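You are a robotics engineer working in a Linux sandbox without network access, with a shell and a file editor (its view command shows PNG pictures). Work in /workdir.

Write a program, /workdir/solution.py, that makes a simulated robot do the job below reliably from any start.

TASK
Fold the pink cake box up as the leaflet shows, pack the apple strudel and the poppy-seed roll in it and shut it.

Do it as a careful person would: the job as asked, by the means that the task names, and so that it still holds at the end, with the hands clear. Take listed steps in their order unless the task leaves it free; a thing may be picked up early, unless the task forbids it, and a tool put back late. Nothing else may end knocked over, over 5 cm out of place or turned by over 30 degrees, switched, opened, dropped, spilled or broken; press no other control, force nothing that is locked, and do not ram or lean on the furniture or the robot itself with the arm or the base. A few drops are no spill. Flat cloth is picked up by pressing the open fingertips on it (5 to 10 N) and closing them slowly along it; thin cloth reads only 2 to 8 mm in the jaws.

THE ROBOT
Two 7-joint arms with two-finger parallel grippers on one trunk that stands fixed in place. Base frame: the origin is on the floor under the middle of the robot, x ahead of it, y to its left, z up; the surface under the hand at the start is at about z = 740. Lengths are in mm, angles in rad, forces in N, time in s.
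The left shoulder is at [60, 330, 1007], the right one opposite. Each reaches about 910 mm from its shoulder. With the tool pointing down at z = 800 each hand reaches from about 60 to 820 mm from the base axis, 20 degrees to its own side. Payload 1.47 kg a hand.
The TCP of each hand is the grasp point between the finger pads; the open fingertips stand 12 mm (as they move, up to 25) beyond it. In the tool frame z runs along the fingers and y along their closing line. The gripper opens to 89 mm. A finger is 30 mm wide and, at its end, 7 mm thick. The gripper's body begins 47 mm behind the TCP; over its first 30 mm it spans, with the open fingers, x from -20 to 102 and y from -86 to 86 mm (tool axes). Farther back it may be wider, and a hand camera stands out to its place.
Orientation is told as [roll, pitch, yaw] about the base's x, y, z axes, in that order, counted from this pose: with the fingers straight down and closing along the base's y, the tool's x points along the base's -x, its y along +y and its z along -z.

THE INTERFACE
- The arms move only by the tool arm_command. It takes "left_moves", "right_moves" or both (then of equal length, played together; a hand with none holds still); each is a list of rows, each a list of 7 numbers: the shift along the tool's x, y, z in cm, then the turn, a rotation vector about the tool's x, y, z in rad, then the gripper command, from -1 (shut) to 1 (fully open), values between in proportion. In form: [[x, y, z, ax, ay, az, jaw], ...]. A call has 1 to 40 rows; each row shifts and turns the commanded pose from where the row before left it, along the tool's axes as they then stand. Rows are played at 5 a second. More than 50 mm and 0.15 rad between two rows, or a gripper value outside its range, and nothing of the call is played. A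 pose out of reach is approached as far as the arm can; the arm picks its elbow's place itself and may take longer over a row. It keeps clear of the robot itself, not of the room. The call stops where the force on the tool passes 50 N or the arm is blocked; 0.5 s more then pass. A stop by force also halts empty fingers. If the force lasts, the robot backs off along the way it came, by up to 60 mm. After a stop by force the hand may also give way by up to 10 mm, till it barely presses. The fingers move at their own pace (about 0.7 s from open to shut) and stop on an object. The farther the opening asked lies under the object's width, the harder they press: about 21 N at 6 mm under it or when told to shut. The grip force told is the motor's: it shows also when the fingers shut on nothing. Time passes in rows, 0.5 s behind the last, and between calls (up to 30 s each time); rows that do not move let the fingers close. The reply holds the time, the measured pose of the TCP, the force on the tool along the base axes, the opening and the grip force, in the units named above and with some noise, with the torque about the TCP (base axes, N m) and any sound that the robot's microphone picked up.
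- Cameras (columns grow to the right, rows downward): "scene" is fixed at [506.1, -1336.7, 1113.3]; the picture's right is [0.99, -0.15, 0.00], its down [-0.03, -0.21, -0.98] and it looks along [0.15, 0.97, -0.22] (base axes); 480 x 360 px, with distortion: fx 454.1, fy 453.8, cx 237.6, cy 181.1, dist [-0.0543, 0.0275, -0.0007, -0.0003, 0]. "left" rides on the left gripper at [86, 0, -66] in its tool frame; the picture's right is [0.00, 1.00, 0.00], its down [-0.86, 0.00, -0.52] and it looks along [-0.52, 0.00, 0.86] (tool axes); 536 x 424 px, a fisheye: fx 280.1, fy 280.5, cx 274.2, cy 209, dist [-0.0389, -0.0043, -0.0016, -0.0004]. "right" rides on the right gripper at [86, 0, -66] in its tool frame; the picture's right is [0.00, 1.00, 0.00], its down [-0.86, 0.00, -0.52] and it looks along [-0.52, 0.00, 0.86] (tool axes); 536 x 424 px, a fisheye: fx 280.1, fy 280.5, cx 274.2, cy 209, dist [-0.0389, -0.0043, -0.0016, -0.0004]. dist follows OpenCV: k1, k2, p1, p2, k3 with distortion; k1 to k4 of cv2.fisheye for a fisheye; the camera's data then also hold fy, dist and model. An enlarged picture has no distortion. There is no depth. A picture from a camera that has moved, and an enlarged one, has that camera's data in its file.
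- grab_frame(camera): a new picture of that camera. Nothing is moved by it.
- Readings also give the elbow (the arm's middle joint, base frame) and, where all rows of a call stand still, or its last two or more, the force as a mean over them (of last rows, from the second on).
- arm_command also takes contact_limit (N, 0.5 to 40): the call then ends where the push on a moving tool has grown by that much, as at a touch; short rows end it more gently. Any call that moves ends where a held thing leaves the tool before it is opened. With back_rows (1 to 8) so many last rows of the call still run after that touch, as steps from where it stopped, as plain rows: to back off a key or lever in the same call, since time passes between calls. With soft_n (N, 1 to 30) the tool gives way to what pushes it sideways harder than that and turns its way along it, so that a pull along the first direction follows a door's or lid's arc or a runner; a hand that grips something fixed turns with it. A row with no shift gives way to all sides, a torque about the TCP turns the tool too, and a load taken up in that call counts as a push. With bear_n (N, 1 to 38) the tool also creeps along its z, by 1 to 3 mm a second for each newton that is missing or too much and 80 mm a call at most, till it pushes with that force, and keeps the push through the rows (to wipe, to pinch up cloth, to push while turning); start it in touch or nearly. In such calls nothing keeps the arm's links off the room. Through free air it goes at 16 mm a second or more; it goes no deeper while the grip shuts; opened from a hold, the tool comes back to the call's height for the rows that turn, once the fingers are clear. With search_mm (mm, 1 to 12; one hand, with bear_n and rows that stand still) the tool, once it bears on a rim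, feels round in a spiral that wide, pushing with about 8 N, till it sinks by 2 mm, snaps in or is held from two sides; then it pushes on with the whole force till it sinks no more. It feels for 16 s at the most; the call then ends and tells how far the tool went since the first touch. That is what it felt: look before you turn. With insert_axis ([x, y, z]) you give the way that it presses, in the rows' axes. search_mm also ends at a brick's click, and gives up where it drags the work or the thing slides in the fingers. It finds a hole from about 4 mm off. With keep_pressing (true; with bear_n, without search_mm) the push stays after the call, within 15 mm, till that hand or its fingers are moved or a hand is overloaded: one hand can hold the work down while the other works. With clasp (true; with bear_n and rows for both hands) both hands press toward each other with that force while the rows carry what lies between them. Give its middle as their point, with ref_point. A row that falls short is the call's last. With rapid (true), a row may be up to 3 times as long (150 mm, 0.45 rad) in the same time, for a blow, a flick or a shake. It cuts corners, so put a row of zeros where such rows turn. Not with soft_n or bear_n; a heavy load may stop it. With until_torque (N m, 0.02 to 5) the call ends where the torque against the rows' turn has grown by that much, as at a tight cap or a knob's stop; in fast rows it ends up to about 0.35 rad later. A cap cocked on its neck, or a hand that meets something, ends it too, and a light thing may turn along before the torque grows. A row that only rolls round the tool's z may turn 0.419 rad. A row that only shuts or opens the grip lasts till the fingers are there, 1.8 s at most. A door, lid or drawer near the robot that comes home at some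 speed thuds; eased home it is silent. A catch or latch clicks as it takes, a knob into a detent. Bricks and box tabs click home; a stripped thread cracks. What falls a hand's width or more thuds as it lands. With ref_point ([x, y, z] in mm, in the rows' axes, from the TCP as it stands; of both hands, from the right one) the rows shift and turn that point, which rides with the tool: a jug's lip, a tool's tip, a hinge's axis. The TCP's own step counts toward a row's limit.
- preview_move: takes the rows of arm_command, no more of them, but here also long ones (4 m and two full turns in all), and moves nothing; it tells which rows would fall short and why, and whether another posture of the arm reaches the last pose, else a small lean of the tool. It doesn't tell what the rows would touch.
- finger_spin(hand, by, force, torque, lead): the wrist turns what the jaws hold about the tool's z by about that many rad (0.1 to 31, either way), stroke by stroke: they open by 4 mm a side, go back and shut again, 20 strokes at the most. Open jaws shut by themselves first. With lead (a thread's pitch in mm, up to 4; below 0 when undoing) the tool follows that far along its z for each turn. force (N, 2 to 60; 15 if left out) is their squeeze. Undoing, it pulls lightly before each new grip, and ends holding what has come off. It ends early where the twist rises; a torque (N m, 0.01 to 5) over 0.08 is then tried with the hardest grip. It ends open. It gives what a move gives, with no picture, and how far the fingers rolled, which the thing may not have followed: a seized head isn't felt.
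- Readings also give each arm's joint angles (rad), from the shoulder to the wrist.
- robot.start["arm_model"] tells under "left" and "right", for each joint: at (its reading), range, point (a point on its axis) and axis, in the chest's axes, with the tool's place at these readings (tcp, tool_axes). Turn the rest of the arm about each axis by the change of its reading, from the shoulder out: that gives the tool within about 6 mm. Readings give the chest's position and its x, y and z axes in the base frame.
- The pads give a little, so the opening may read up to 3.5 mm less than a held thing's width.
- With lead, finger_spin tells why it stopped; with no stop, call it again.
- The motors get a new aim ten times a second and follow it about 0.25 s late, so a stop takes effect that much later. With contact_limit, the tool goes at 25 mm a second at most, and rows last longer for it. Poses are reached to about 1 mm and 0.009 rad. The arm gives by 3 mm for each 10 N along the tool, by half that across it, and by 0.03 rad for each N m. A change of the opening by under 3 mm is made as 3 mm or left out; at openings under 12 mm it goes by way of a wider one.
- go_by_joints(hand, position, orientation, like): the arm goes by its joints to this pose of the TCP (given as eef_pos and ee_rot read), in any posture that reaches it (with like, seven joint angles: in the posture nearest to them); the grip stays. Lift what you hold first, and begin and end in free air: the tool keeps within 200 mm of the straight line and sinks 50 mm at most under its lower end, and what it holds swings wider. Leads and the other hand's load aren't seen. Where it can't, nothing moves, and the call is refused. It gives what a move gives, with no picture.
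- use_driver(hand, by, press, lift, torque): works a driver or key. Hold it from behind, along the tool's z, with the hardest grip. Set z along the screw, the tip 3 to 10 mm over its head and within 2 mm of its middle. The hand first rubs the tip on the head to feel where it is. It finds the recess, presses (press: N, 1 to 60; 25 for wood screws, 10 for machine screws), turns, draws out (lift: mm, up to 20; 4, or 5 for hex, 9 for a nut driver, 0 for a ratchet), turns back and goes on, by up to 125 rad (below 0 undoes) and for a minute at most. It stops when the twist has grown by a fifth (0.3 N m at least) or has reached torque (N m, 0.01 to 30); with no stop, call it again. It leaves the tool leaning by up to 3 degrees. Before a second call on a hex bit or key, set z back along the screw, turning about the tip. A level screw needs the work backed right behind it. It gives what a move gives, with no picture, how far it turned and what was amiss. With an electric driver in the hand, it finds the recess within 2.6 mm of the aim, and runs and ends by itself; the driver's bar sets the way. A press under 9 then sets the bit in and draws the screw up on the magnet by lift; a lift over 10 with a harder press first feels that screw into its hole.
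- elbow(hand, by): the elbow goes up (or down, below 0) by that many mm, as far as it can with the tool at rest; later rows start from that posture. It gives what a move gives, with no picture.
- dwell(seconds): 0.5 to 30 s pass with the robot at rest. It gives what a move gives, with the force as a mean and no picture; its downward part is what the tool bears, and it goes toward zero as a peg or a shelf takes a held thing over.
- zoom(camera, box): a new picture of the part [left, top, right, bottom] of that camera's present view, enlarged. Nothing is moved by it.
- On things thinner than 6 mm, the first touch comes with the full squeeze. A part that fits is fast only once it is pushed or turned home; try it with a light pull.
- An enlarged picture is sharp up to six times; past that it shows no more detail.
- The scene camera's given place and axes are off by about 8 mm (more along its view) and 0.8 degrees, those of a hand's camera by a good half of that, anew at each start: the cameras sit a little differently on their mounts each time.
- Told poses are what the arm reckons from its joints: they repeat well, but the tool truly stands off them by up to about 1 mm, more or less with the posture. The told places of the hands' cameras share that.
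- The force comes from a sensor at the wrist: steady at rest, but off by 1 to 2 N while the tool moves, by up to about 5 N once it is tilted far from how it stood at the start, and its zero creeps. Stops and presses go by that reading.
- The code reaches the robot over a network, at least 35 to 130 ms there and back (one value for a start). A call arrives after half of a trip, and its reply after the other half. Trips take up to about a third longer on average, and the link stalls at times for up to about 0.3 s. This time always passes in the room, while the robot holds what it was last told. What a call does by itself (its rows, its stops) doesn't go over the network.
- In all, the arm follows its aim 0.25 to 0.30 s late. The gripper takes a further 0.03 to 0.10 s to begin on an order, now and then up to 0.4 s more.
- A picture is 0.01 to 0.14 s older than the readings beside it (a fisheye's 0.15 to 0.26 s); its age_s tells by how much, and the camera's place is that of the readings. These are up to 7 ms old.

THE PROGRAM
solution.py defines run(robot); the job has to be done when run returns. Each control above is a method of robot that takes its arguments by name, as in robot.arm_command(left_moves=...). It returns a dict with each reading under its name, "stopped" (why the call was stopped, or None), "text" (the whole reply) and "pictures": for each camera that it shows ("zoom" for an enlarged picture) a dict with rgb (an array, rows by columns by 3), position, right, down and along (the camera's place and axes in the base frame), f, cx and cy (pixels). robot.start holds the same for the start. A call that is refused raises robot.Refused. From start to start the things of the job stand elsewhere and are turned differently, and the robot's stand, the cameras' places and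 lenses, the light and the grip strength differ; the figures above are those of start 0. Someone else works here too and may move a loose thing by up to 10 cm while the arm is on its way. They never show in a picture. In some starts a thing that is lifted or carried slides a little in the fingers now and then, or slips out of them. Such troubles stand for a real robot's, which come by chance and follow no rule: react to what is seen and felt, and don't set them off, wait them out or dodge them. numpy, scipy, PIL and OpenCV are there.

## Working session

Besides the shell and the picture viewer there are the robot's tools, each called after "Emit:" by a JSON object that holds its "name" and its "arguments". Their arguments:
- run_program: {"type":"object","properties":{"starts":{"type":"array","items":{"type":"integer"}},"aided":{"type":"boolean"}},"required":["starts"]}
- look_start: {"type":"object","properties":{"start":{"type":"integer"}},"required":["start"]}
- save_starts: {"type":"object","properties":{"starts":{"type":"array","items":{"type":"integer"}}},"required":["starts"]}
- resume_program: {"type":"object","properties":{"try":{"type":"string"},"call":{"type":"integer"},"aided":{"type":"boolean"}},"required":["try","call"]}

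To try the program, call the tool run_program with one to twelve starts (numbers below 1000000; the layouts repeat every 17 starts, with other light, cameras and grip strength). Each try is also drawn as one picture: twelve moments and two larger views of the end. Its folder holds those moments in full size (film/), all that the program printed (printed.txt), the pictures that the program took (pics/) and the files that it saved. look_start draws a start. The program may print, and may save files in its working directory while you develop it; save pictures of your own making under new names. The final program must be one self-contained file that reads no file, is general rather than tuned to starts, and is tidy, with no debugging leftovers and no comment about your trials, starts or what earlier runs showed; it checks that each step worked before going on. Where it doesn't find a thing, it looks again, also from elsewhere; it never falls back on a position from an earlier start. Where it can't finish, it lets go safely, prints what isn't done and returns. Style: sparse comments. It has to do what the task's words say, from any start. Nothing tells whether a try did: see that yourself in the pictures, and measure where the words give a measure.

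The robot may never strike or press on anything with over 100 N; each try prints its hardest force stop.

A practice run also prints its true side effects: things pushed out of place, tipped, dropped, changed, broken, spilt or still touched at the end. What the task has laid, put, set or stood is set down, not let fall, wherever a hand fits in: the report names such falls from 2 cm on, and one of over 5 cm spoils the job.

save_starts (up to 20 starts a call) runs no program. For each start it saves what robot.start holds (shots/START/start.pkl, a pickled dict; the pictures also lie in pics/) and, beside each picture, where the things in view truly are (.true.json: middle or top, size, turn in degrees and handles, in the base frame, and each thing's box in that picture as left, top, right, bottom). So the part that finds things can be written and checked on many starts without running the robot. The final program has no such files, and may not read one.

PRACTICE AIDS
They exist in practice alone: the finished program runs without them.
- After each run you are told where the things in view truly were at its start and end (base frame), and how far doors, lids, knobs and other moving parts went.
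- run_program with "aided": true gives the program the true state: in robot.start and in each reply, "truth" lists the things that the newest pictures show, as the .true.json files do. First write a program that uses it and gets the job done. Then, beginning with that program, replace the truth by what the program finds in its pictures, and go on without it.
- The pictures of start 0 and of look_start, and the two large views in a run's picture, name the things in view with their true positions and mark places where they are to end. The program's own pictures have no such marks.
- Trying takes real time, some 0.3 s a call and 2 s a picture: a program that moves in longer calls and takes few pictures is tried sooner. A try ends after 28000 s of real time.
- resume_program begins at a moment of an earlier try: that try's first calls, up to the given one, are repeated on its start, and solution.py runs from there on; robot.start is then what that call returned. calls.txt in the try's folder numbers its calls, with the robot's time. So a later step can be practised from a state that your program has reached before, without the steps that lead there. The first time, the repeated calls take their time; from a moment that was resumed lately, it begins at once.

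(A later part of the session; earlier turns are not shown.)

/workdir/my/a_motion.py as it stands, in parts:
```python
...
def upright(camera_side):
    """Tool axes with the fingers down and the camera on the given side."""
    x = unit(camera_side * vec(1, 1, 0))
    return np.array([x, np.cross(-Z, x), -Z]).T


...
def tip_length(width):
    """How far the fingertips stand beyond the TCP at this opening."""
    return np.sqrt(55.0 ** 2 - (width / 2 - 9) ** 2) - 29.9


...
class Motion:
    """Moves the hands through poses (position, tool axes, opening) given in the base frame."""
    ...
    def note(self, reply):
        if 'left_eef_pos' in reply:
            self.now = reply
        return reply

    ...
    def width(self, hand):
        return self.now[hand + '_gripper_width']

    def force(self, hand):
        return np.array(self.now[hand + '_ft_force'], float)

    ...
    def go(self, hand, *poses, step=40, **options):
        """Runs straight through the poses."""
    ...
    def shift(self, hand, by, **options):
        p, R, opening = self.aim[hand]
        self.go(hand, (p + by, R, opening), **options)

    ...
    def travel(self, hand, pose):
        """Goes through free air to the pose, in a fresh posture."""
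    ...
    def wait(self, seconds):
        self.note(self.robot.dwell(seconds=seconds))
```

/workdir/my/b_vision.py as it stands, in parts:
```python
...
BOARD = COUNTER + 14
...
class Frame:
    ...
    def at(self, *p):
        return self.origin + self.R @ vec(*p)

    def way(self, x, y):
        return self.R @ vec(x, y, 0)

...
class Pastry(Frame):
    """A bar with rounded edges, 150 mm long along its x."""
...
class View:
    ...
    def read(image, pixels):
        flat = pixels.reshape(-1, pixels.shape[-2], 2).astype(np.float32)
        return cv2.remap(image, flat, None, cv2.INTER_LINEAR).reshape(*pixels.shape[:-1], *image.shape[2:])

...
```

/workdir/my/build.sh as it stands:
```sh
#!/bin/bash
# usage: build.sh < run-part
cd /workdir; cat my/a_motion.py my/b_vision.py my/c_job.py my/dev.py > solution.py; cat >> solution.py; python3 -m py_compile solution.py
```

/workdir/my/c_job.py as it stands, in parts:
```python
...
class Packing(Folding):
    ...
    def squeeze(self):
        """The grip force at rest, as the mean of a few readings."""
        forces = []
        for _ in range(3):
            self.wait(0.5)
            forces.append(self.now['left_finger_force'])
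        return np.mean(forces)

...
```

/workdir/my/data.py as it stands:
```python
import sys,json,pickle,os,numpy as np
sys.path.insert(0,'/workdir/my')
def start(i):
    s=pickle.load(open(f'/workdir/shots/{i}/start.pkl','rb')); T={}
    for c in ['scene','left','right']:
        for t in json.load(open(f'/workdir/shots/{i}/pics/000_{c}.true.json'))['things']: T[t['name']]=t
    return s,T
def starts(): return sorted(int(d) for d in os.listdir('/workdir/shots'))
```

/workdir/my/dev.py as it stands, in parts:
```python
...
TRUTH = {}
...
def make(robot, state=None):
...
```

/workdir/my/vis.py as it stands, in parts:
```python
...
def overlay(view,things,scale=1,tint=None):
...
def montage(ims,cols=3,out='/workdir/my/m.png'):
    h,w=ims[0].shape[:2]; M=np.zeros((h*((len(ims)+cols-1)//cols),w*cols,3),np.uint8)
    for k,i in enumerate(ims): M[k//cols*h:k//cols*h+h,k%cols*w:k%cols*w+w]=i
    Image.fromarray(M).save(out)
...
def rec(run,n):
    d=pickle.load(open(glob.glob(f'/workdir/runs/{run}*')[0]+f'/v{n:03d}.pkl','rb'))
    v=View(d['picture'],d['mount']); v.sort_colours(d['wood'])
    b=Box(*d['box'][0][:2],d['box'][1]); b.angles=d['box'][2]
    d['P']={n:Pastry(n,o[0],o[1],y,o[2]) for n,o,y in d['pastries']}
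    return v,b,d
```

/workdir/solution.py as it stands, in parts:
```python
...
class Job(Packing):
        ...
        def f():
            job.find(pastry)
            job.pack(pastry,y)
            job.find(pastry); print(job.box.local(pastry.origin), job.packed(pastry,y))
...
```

View /workdir/my/m.png

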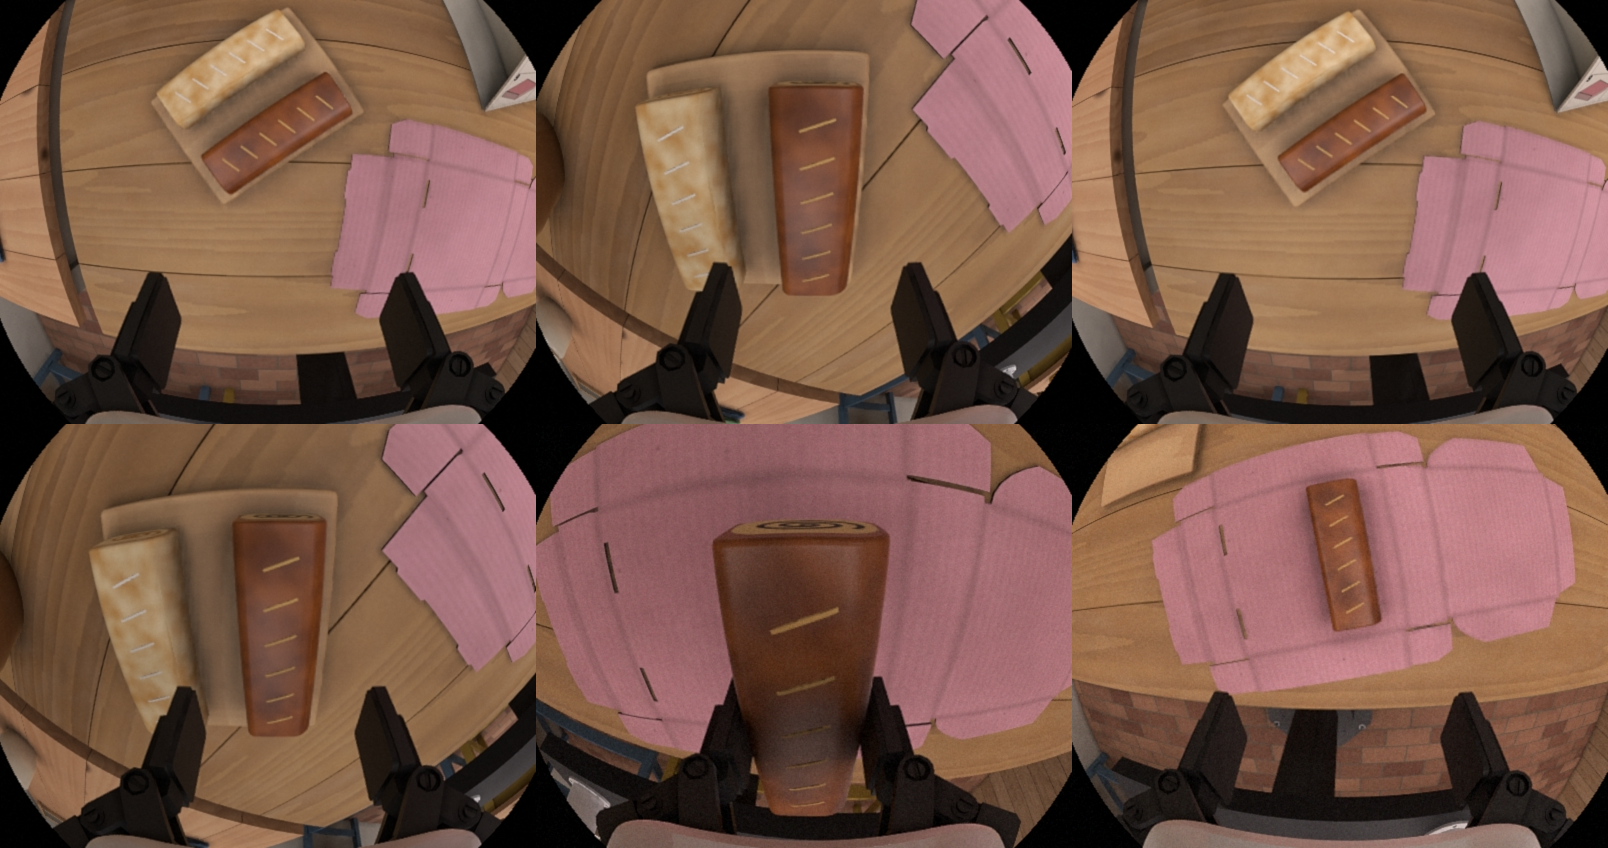

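```bash
cd /workdir; (cat <<'EOF'
def quiet(f,*a,**k):
    try: f(*a,**k); return ''
    except Upset: return '!'
def run(robot):
    job=make(robot); Motion.note=_note
    for k,(name,asks) in enumerate((('apple strudel',(47,)),('poppy-seed roll',(53,50,47)))):
        t=TRUTH[name]; pastry=Pastry(name,*t['centre'][:2],t['yaw']+90,BOARD)
        along = pastry.way(1, 0) * np.sign(pastry.way(1, 0)[0] + 1e-9)
        R=upright(along); p=pastry.at(0,0,3+tip_length(46))
        job.travel('left',(p+130*Z,R,68)); job.go('left',(p,R,68))
        print(name,asks)
        for rep in range(6):
            s=''
            for w in asks:
                s+=quiet(job.go,'left',(p,R,w)); f=job.squeeze(); s+=f" {job.width('left')}/{f:.1f}"
            s+=' lift'+quiet(job.go,'left',(p+10*Z,R,w),step=5); f=job.squeeze(); s+=f" {job.width('left')}/{f:.1f} Fz={job.force('left')[2]}"
            s+=quiet(job.go,'left',(p,R,w),step=5)
            quiet(job.go,'left',(p,R,60)); job.wait(2); s+=f" Fz={job.force('left')[2]}"
            print(s)
        job.shift('left',120*Z)
EOF
) | my/build.sh
```

```text
(no output)
```

Emit:
{"name": "run_program", "arguments": {"starts": [8,15], "aided": true}}

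```text
start 8: the program ran to its end; ended at 221 s after 188 calls; force stops 0; side effects: none; picture: runs/058_start8/film.png
truly, at the start (base frame, mm): pink cake box middle [637.0, -379.0, 741.0], turned 139.0 degrees; apple strudel middle [598.0, 17.0, 769.0], turned 93.0 degrees; pink cake box inside top [636.0, -380.0, 743.0], turned 139.0 degrees; poppy-seed roll middle [594.0, 101.0, 769.0], turned 93.0 degrees; cooling board middle [596.0, 59.0, 747.0], turned 93.0 degrees; pink cake box right back ear middle [471.0, -394.0, 741.0], turned to 0.0 degrees (shut 90.0, open 0.0); pink cake box right side middle [550.0, -303.0, 741.0], turned to 0.0 degrees (shut 90.0, open 0.0); pink cake box right lid wing middle [401.0, -491.0, 741.0], turned to 0.0 degrees (shut 90.0, open 0.0); pink cake box back wall middle [558.0, -470.0, 741.0], turned to -0.0 degrees (shut 90.0, open 0.0); pink cake box right front ear middle [630.0, -210.0, 741.0], turned to -0.0 degrees (shut 90.0, open 0.0); pink cake box lid middle [483.0, -558.0, 741.0], turned to 0.0 degrees (shut 90.0, open 0.0); pink cake box front wall middle [716.0, -287.0, 741.0], turned to -0.0 degrees (shut 90.0, open 0.0)
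truly, at the end (base frame, mm): pink cake box middle [637.0, -379.0, 741.0], turned 139.0 degrees; apple strudel middle [599.0, 17.0, 769.0], turned 93.0 degrees; pink cake box inside top [636.0, -380.0, 743.0], turned 139.0 degrees; poppy-seed roll middle [594.0, 101.0, 769.0], turned 93.0 degrees; cooling board middle [596.0, 59.0, 747.0], turned 93.0 degrees; pink cake box right back ear middle [471.0, -394.0, 741.0], turned to 0.0 degrees (shut 90.0, open 0.0); pink cake box right front ear middle [630.0, -210.0, 741.0], turned to -0.0 degrees (shut 90.0, open 0.0); pink cake box right side middle [550.0, -303.0, 741.0], turned to 0.0 degrees (shut 90.0, open 0.0); pink cake box right lid wing middle [401.0, -491.0, 741.0], turned to 0.0 degrees (shut 90.0, open 0.0); pink cake box back wall middle [558.0, -470.0, 741.0], turned to -0.0 degrees (shut 90.0, open 0.0); pink cake box lid middle [483.0, -558.0, 741.0], turned to 0.0 degrees (shut 90.0, open 0.0); pink cake box inner wall middle [752.0, -246.0, 741.0], turned to 0.0 degrees (shut 90.0, open 0.0); pink cake box wall top middle [734.0, -266.0, 741.0], turned to -0.0 degrees (shut 90.0, open 0.0); leaven crock middle [1010.0, 200.0, 821.0], turned -90.0 degrees; pink cake box front wall middle [716.0, -287.0, 741.0], turned to -0.0 degrees (shut 90.0, open 0.0)
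truly, parts that move: pink cake box right back ear turns from 90 (shut) to 0 (open) degrees: 0 at the start, 0 to 0 on the way, 0 at the end; pink cake box right side turns from 90 (shut) to 0 (open) degrees: 0 at the start, 0 to 0 on the way, 0 at the end; pink cake box right lid wing turns from 90 (shut) to 0 (open) degrees: 0 at the start, 0 to 0 on the way, 0 at the end; pink cake box back wall turns from 90 (shut) to 0 (open) degrees: -0 at the start, -0 to -0 on the way, -0 at the end; pink cake box right front ear turns from 90 (shut) to 0 (open) degrees: -0 at the start, -0 to -0 on the way, -0 at the end; pink cake box lid turns from 90 (shut) to 0 (open) degrees: 0 at the start, 0 to 0 on the way, 0 at the end; pink cake box front wall turns from 90 (shut) to 0 (open) degrees: -0 at the start, -0 to -0 on the way, -0 at the end; pink cake box inner wall turns from 90 (shut) to 0 (open) degrees: 0 at the start, 0 to 0 on the way, 0 at the end
apple strudel (47,)
 47.5/1.3 lift 47.5/1.6 Fz=-1.5 Fz=0.2
 47.2/1.9 lift 47.2/1.4 Fz=-1.5 Fz=0.3
 47.5/1.7 lift 47.5/1.2 Fz=-1.6 Fz=0.2
 47.5/2.1 lift 47.2/1.5 Fz=-1.4 Fz=0.3
 48.1/1.7 lift 47.5/1.3 Fz=-1.4 Fz=0.2
 47.5/1.9 lift 47.2/1.4 Fz=-1.3 Fz=0.4
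poppy-seed roll (53, 50, 47)
 53.2/0.1! 50.5/0.4! 47.5/1.7 lift 47.2/1.3 Fz=-1.3 Fz=0.3
 53.2/0.1 47.2/2.3 47.2/1.4 lift 47.2/1.8 Fz=-1.4 Fz=0.3
 53.2/0.1 48.3/1.2! 47.5/1.7 lift 47.5/1.3 Fz=-1.7 Fz=0.1
 52.4/0.0 50.0/0.9 47.5/1.7 lift 47.5/0.9 Fz=-1.7 Fz=0.1
 53.2/0.0 48.3/1.6! 47.5/1.7 lift 47.5/1.5 Fz=-1.7 Fz=0.1
 53.2/0.0! 50.0/0.7 47.5/1.6 lift 47.5/1.7 Fz=-1.8 Fz=0.1

start 15: the program ran to its end; ended at 224 s after 188 calls; force stops 0; side effects: none; picture: runs/058_start15/film.png
truly, at the start (base frame, mm): pink cake box middle [631.0, -222.0, 741.0], turned 169.0 degrees; apple strudel middle [695.0, 54.0, 769.0], turned 110.0 degrees; pink cake box inside top [630.0, -224.0, 743.0], turned 169.0 degrees; poppy-seed roll middle [667.0, 133.0, 769.0], turned 110.0 degrees; pink cake box right side middle [517.0, -201.0, 741.0], turned to 0.0 degrees (shut 90.0, open 0.0); folded green t-shirt middle [698.0, 720.0, 771.0], turned -89.0 degrees; pink cake box right back ear middle [495.0, -319.0, 741.0], turned to 0.0 degrees (shut 90.0, open 0.0); folded blue t-shirt middle [690.0, 711.0, 750.0], turned -91.0 degrees; pink cake box right front ear middle [540.0, -80.0, 741.0], turned to -0.0 degrees (shut 90.0, open 0.0); pink cake box back wall middle [608.0, -341.0, 741.0], turned to -0.0 degrees (shut 90.0, open 0.0); pink cake box right lid wing middle [482.0, -438.0, 741.0], turned to 0.0 degrees (shut 90.0, open 0.0); pink cake box front wall middle [653.0, -104.0, 741.0], turned to -0.0 degrees (shut 90.0, open 0.0); pink cake box wall top middle [658.0, -77.0, 741.0], turned to -0.0 degrees (shut 90.0, open 0.0); pink cake box inner wall middle [663.0, -50.0, 741.0], turned to 0.0 degrees (shut 90.0, open 0.0); pink cake box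 lid middle [587.0, -454.0, 741.0], turned to 0.0 degrees (shut 90.0, open 0.0)
truly, at the end (base frame, mm): pink cake box middle [631.0, -222.0, 741.0], turned 169.0 degrees; apple strudel middle [695.0, 54.0, 769.0], turned 110.0 degrees; pink cake box inside top [630.0, -224.0, 743.0], turned 169.0 degrees; poppy-seed roll middle [667.0, 133.0, 769.0], turned 110.0 degrees; cooling board middle [680.0, 93.0, 747.0], turned 110.0 degrees; pink cake box inner wall middle [663.0, -50.0, 741.0], turned to 0.0 degrees (shut 90.0, open 0.0); pink cake box wall top middle [658.0, -77.0, 741.0], turned to -0.0 degrees (shut 90.0, open 0.0); pink cake box front wall middle [653.0, -104.0, 741.0], turned to -0.0 degrees (shut 90.0, open 0.0); pink cake box right front ear middle [540.0, -80.0, 741.0], turned to -0.0 degrees (shut 90.0, open 0.0); pink cake box left front ear middle [767.0, -123.0, 741.0], turned to -0.0 degrees (shut 90.0, open 0.0); pink cake box right side middle [517.0, -201.0, 741.0], turned to 0.0 degrees (shut 90.0, open 0.0); pink cake box right back ear middle [495.0, -319.0, 741.0], turned to 0.0 degrees (shut 90.0, open 0.0); pink cake box back wall middle [608.0, -341.0, 741.0], turned to -0.0 degrees (shut 90.0, open 0.0); pink cake box right lid wing middle [482.0, -438.0, 741.0], turned to 0.0 degrees (shut 90.0, open 0.0); leaven crock middle [1060.0, 200.0, 821.0], turned -90.0 degrees; pink cake box left side middle [744.0, -244.0, 741.0], turned to 0.0 degrees (shut 90.0, open 0.0)
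truly, parts that move: pink cake box right side turns from 90 (shut) to 0 (open) degrees: 0 at the start, 0 to 0 on the way, 0 at the end; pink cake box right back ear turns from 90 (shut) to 0 (open) degrees: 0 at the start, 0 to 0 on the way, 0 at the end; pink cake box right front ear turns from 90 (shut) to 0 (open) degrees: -0 at the start, -0 to -0 on the way, -0 at the end; pink cake box back wall turns from 90 (shut) to 0 (open) degrees: -0 at the start, -0 to -0 on the way, -0 at the end; pink cake box right lid wing turns from 90 (shut) to 0 (open) degrees: 0 at the start, 0 to 0 on the way, 0 at the end; pink cake box front wall turns from 90 (shut) to 0 (open) degrees: -0 at the start, -0 to -0 on the way, -0 at the end; pink cake box wall top turns from 90 (shut) to 0 (open) degrees: -0 at the start, -0 to -0 on the way, -0 at the end; pink cake box inner wall turns from 90 (shut) to 0 (open) degrees: 0 at the start, 0 to 0 on the way, 0 at the end
apple strudel (47,)
 47.6/1.7 lift 47.6/0.8 Fz=-1.5 Fz=0.2
 47.6/2.0 lift 47.2/1.7 Fz=-1.2 Fz=0.3
 47.6/1.9 lift 47.2/1.5 Fz=-1.6 Fz=0.4
 47.2/2.1 lift 46.8/1.4 Fz=-1.6 Fz=0.6
 47.6/1.8 lift 47.6/1.1 Fz=-1.4 Fz=0.3
 47.6/2.3 lift 47.2/2.0 Fz=-1.3 Fz=0.1
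poppy-seed roll (53, 50, 47)
 53.0/0.1 49.1/0.9 47.2/1.8 lift 46.8/1.4 Fz=-1.2 Fz=0.4
 52.6/0.1 50.3/1.1 47.2/1.9 lift 47.2/1.5 Fz=-1.4 Fz=0.3
 53.0/0.1 50.3/0.7 46.8/2.7 lift 46.4/2.0 Fz=-1.4 Fz=0.3
 52.3/0.0 49.9/0.6 47.2/2.4 lift 46.8/1.8 Fz=-1.5 Fz=0.2
 52.6/0.1 49.9/0.5 47.2/2.0 lift 46.8/1.7 Fz=-1.6 Fz=0.3
 53.0/0.0! 50.7/0.4 46.8/2.2 lift 46.4/1.9 Fz=-1.4 Fz=0.5
```

```bash
cd /workdir; (cat <<'EOF'
def quiet(f,*a,**k):
    try: f(*a,**k); return ''
    except Upset: return '!'
def run(robot):
    job=make(robot); Motion.note=_note
    for k,(name,asks) in enumerate((('apple strudel',(46,)),('poppy-seed roll',(45,)))):
        t=TRUTH[name]; pastry=Pastry(name,*t['centre'][:2],t['yaw']+90,BOARD)
        along = pastry.way(1, 0) * np.sign(pastry.way(1, 0)[0] + 1e-9)
        R=upright(along); p=pastry.at(0,0,3+tip_length(46))
        job.travel('left',(p+130*Z,R,68)); job.go('left',(p,R,68))
        print(name,asks)
        for rep in range(7):
            s=''
            for w in asks:
                s+=quiet(job.go,'left',(p,R,w)); f=job.squeeze(); s+=f" {job.width('left')}/{f:.1f}"
            s+=' lift'+quiet(job.go,'left',(p+10*Z,R,w),step=5); f=job.squeeze(); s+=f" {job.width('left')}/{f:.1f} Fz={job.force('left')[2]}"
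            s+=' shake'+quiet(job.go,'left',(p+30*Z,R,w),(p+30*Z+60*along,R,w),(p+30*Z,R,w),(p+10*Z,R,w),step=25); f=job.squeeze(); s+=f" {job.width('left')}/{f:.1f} Fz={job.force('left')[2]}"
            job.note(robot.grab_frame(camera='left')); s+=str(TRUTH[name]['centre'])+str(TRUTH[name]['tilt'])
            s+=quiet(job.go,'left',(p,R,w),step=5)
            quiet(job.go,'left',(p,R,60)); job.wait(2)
            print(s)
        job.shift('left',120*Z)
EOF
) | my/build.sh
```

```text
(no output)
```

Emit:
{"name": "run_program", "arguments": {"starts": [25,32], "aided": true}}

```text
start 25: the program ran to its end; ended at 297 s after 232 calls; force stops 0; side effects: none; picture: runs/059_start25/film.png
truly, at the start (base frame, mm): pink cake box middle [637.0, -379.0, 741.0], turned 139.0 degrees; apple strudel middle [598.0, 17.0, 769.0], turned 93.0 degrees; pink cake box inside top [636.0, -380.0, 743.0], turned 139.0 degrees; poppy-seed roll middle [594.0, 101.0, 769.0], turned 93.0 degrees; pink cake box right back ear middle [471.0, -394.0, 741.0], turned to 0.0 degrees (shut 90.0, open 0.0); pink cake box right side middle [550.0, -303.0, 741.0], turned to 0.0 degrees (shut 90.0, open 0.0); pink cake box right lid wing middle [401.0, -491.0, 741.0], turned to 0.0 degrees (shut 90.0, open 0.0); pink cake box back wall middle [558.0, -470.0, 741.0], turned to -0.0 degrees (shut 90.0, open 0.0); pink cake box lid middle [483.0, -558.0, 741.0], turned to 0.0 degrees (shut 90.0, open 0.0); pink cake box right front ear middle [630.0, -210.0, 741.0], turned to -0.0 degrees (shut 90.0, open 0.0); pink cake box left back ear middle [646.0, -545.0, 741.0], turned to 0.0 degrees (shut 90.0, open 0.0); pink cake box lid flap middle [411.0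, -642.0, 741.0], turned to 0.0 degrees (shut 90.0, open 0.0); pink cake box front wall middle [716.0, -287.0, 741.0], turned to -0.0 degrees (shut 90.0, open 0.0); pink cake box left lid wing middle [561.0, -629.0, 741.0], turned to 0.0 degrees (shut 90.0, open 0.0); pink cake box left side middle [725.0, -454.0, 741.0], turned to 0.0 degrees (shut 90.0, open 0.0); cooling board middle [596.0, 59.0, 747.0], turned 93.0 degrees
truly, at the end (base frame, mm): pink cake box middle [637.0, -379.0, 741.0], turned 139.0 degrees; apple strudel middle [599.0, 17.0, 769.0], turned 93.0 degrees; pink cake box inside top [636.0, -380.0, 743.0], turned 139.0 degrees; poppy-seed roll middle [595.0, 101.0, 769.0], turned 93.0 degrees; cooling board middle [596.0, 59.0, 747.0], turned 93.0 degrees; pink cake box right back ear middle [471.0, -394.0, 741.0], turned to 0.0 degrees (shut 90.0, open 0.0); pink cake box right side middle [550.0, -303.0, 741.0], turned to 0.0 degrees (shut 90.0, open 0.0); pink cake box right lid wing middle [401.0, -491.0, 741.0], turned to 0.0 degrees (shut 90.0, open 0.0); pink cake box back wall middle [558.0, -470.0, 741.0], turned to -0.0 degrees (shut 90.0, open 0.0); pink cake box lid middle [483.0, -558.0, 741.0], turned to 0.0 degrees (shut 90.0, open 0.0); pink cake box right front ear middle [630.0, -210.0, 741.0], turned to -0.0 degrees (shut 90.0, open 0.0); pink cake box left back ear middle [646.0, -545.0, 741.0], turned to 0.0 degrees (shut 90.0, open 0.0); pink cake box lid flap middle [411.0, -642.0, 741.0], turned to 0.0 degrees (shut 90.0, open 0.0); pink cake box front wall middle [716.0, -287.0, 741.0], turned to -0.0 degrees (shut 90.0, open 0.0); pink cake box left lid wing middle [561.0, -629.0, 741.0], turned to 0.0 degrees (shut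 90.0, open 0.0); pink cake box left side middle [725.0, -454.0, 741.0], turned to 0.0 degrees (shut 90.0, open 0.0)
truly, parts that move: pink cake box right back ear turns from 90 (shut) to 0 (open) degrees: 0 at the start, 0 to 0 on the way, 0 at the end; pink cake box right side turns from 90 (shut) to 0 (open) degrees: 0 at the start, 0 to 0 on the way, 0 at the end; pink cake box right lid wing turns from 90 (shut) to 0 (open) degrees: 0 at the start, 0 to 0 on the way, 0 at the end; pink cake box back wall turns from 90 (shut) to 0 (open) degrees: -0 at the start, -0 to -0 on the way, -0 at the end; pink cake box lid turns from 90 (shut) to 0 (open) degrees: 0 at the start, 0 to 0 on the way, 0 at the end; pink cake box right front ear turns from 90 (shut) to 0 (open) degrees: -0 at the start, -0 to -0 on the way, -0 at the end; pink cake box left back ear turns from 90 (shut) to 0 (open) degrees: 0 at the start, 0 to 0 on the way, 0 at the end; pink cake box lid flap turns from 90 (shut) to 0 (open) degrees: 0 at the start, 0 to 0 on the way, 0 at the end
apple strudel (46,)
 46.8/2.3 lift 46.8/1.8 Fz=-0.7 shake 46.8/1.7 Fz=-1.2[598.0, 17.0, 769.0]0
 44.8/3.8 lift 44.4/3.5 Fz=-1.6 shake 44.4/3.3 Fz=-1.4[598.0, 17.0, 769.0]0!
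 46.4/2.3 lift 46.4/2.1 Fz=-1.4 shake 46.4/1.7 Fz=-1.2[598.0, 17.0, 769.0]0
 45.2/3.6 lift 44.8/3.1 Fz=-1.6 shake 44.8/3.4 Fz=-1.5[598.0, 17.0, 769.0]0
 46.8/2.5 lift 46.8/1.9 Fz=-1.4 shake 46.8/1.8 Fz=-1.2[598.0, 17.0, 769.0]0
 46.8/2.1 lift 46.4/1.9 Fz=-1.6 shake 46.4/1.8 Fz=-1.4[598.0, 17.0, 769.0]0
 46.4/2.6 lift 46.4/2.2 Fz=-1.5 shake 46.4/1.8 Fz=-1.2[598.0, 17.0, 769.0]0
poppy-seed roll (45,)
! 45.6/2.0 lift 45.6/1.8 Fz=-1.9 shake 45.6/1.4 Fz=-1.8[594.0, 101.0, 769.0]0
 45.6/2.2 lift 45.6/1.8 Fz=-1.7 shake 45.6/2.2 Fz=-1.6[594.0, 101.0, 769.0]0!
 45.6/2.3 lift 45.6/1.8 Fz=-1.4 shake 45.2/1.8 Fz=-1.7[594.0, 101.0, 769.0]0
 43.6/4.1 lift 43.2/3.4 Fz=-1.6 shake 43.2/3.3 Fz=-1.6[594.0, 101.0, 769.0]0
 43.6/3.9 lift 43.2/3.4 Fz=-1.5 shake 43.2/3.5 Fz=-1.5[594.0, 101.0, 769.0]0
 44.0/3.3 lift 44.0/3.0 Fz=-1.6 shake 44.0/2.8 Fz=-1.4[594.0, 101.0, 769.0]0
 44.0/3.2 lift 44.0/3.2 Fz=-1.8 shake 44.0/2.9 Fz=-1.5[594.0, 101.0, 769.0]0

start 32: the program ran to its end; ended at 309 s after 232 calls; force stops 0; side effects: none; picture: runs/059_start32/film.png
truly, at the start (base frame, mm): pink cake box middle [631.0, -222.0, 741.0], turned 169.0 degrees; apple strudel middle [695.0, 54.0, 769.0], turned 110.0 degrees; pink cake box inside top [630.0, -224.0, 743.0], turned 169.0 degrees; poppy-seed roll middle [667.0, 133.0, 769.0], turned 110.0 degrees; folded green t-shirt middle [698.0, 720.0, 771.0], turned -89.0 degrees; folded blue t-shirt middle [690.0, 711.0, 750.0], turned -91.0 degrees; pink cake box right side middle [517.0, -201.0, 741.0], turned to 0.0 degrees (shut 90.0, open 0.0); pink cake box right back ear middle [495.0, -319.0, 741.0], turned to 0.0 degrees (shut 90.0, open 0.0); pink cake box right front ear middle [540.0, -80.0, 741.0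], turned to -0.0 degrees (shut 90.0, open 0.0); pink cake box right lid wing middle [482.0, -438.0, 741.0], turned to 0.0 degrees (shut 90.0, open 0.0); pink cake box back wall middle [608.0, -341.0, 741.0], turned to -0.0 degrees (shut 90.0, open 0.0); pink cake box front wall middle [653.0, -104.0, 741.0], turned to -0.0 degrees (shut 90.0, open 0.0); pink cake box wall top middle [658.0, -77.0, 741.0], turned to -0.0 degrees (shut 90.0, open 0.0); pink cake box lid middle [587.0, -454.0, 741.0], turned to 0.0 degrees (shut 90.0, open 0.0); pink cake box inner wall middle [663.0, -50.0, 741.0], turned to 0.0 degrees (shut 90.0, open 0.0)
truly, at the end (base frame, mm): pink cake box middle [631.0, -222.0, 741.0], turned 169.0 degrees; apple strudel middle [695.0, 55.0, 769.0], turned 110.0 degrees; pink cake box inside top [630.0, -224.0, 743.0], turned 169.0 degrees; poppy-seed roll middle [667.0, 133.0, 769.0], turned 110.0 degrees; cooling board middle [680.0, 93.0, 747.0], turned 110.0 degrees; pink cake box inner wall middle [663.0, -50.0, 741.0], turned to 0.0 degrees (shut 90.0, open 0.0); pink cake box wall top middle [658.0, -77.0, 741.0], turned to -0.0 degrees (shut 90.0, open 0.0); pink cake box front wall middle [653.0, -104.0, 741.0], turned to -0.0 degrees (shut 90.0, open 0.0); pink cake box right front ear middle [540.0, -80.0, 741.0], turned to -0.0 degrees (shut 90.0, open 0.0); pink cake box left front ear middle [767.0, -123.0, 741.0], turned to -0.0 degrees (shut 90.0, open 0.0); pink cake box right side middle [517.0, -201.0, 741.0], turned to 0.0 degrees (shut 90.0, open 0.0); pink cake box right back ear middle [495.0, -319.0, 741.0], turned to 0.0 degrees (shut 90.0, open 0.0); pink cake box right lid wing middle [482.0, -438.0, 741.0], turned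 to 0.0 degrees (shut 90.0, open 0.0); pink cake box back wall middle [608.0, -341.0, 741.0], turned to -0.0 degrees (shut 90.0, open 0.0); leaven crock middle [1060.0, 200.0, 821.0], turned -90.0 degrees; pink cake box left side middle [744.0, -244.0, 741.0], turned to 0.0 degrees (shut 90.0, open 0.0)
truly, parts that move: pink cake box right side turns from 90 (shut) to 0 (open) degrees: 0 at the start, 0 to 0 on the way, 0 at the end; pink cake box right back ear turns from 90 (shut) to 0 (open) degrees: 0 at the start, 0 to 0 on the way, 0 at the end; pink cake box right front ear turns from 90 (shut) to 0 (open) degrees: -0 at the start, -0 to -0 on the way, -0 at the end; pink cake box right lid wing turns from 90 (shut) to 0 (open) degrees: 0 at the start, 0 to 0 on the way, 0 at the end; pink cake box back wall turns from 90 (shut) to 0 (open) degrees: -0 at the start, -0 to -0 on the way, -0 at the end; pink cake box front wall turns from 90 (shut) to 0 (open) degrees: -0 at the start, -0 to -0 on the way, -0 at the end; pink cake box wall top turns from 90 (shut) to 0 (open) degrees: -0 at the start, -0 to -0 on the way, -0 at the end; pink cake box lid turns from 90 (shut) to 0 (open) degrees: 0 at the start, 0 to 0 on the way, 0 at the end
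apple strudel (46,)
 46.9/2.2 lift 46.9/2.0 Fz=-1.6 shake! 46.9/1.7 Fz=-1.4[695.0, 54.0, 769.0]0
 46.9/2.4 lift 46.5/1.9 Fz=-1.5 shake! 46.5/1.7 Fz=-1.0[695.0, 54.0, 769.0]0
 46.5/2.5 lift 46.5/2.2 Fz=-1.3 shake! 46.5/2.1 Fz=-1.3[695.0, 54.0, 769.0]0
 45.8/2.8 lift 45.8/2.1 Fz=-1.0 shake! 45.8/2.5 Fz=-1.0[695.0, 54.0, 769.0]0
 46.9/2.4 lift 46.9/1.9 Fz=-1.0 shake! 46.9/2.0 Fz=-0.9[695.0, 54.0, 769.0]0
 46.9/2.3 lift 46.5/2.2 Fz=-1.0 shake! 46.5/1.9 Fz=-0.9[695.0, 54.0, 769.0]0
 46.5/2.6 lift 46.5/2.1 Fz=-1.1 shake! 46.5/1.8 Fz=-1.1[695.0, 54.0, 769.0]0
poppy-seed roll (45,)
! 45.5/1.6 lift 45.5/2.0 Fz=-1.4 shake 45.5/1.9 Fz=-1.1[667.0, 133.0, 769.0]0
 44.8/2.4 lift 44.8/2.3 Fz=-1.4 shake 44.8/2.4 Fz=-1.1[667.0, 133.0, 769.0]0
 45.5/2.2 lift 45.5/2.0 Fz=-1.3 shake 45.5/2.0 Fz=-1.3[667.0, 133.0, 769.0]0
 45.5/2.5 lift 45.1/2.0 Fz=-1.4 shake 45.1/2.3 Fz=-1.4[667.0, 133.0, 769.0]0
 45.1/2.9 lift 44.8/2.3 Fz=-1.6 shake 44.8/2.4 Fz=-1.4[667.0, 133.0, 769.0]0
 45.5/2.3 lift 45.5/2.1 Fz=-1.6 shake 45.5/1.8 Fz=-1.7[667.0, 133.0, 769.0]0
 45.5/2.3 lift 45.1/2.3 Fz=-1.6 shake 45.1/1.9 Fz=-1.6[667.0, 133.0, 769.0]0
```

```bash
cd /workdir; cat > my/t4.py <<'EOF'
exec(open('/workdir/my/vis.py').read())
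ims=[]
for run,n in (('057_start6',1),('057_start6',12),('057_start6',15)):
    v,b,d=rec(run,n)
    ims.append(overlay(v,[])); 
for run,n in (('057_start6',1),('057_start6',12),('057_start6',15)):
    v,b,d=rec(run,n)
    ims.append(overlay(v,[],1,v.cream))
montage(ims)
EOF
python3 my/t4.py
```

```text
(no output)
```

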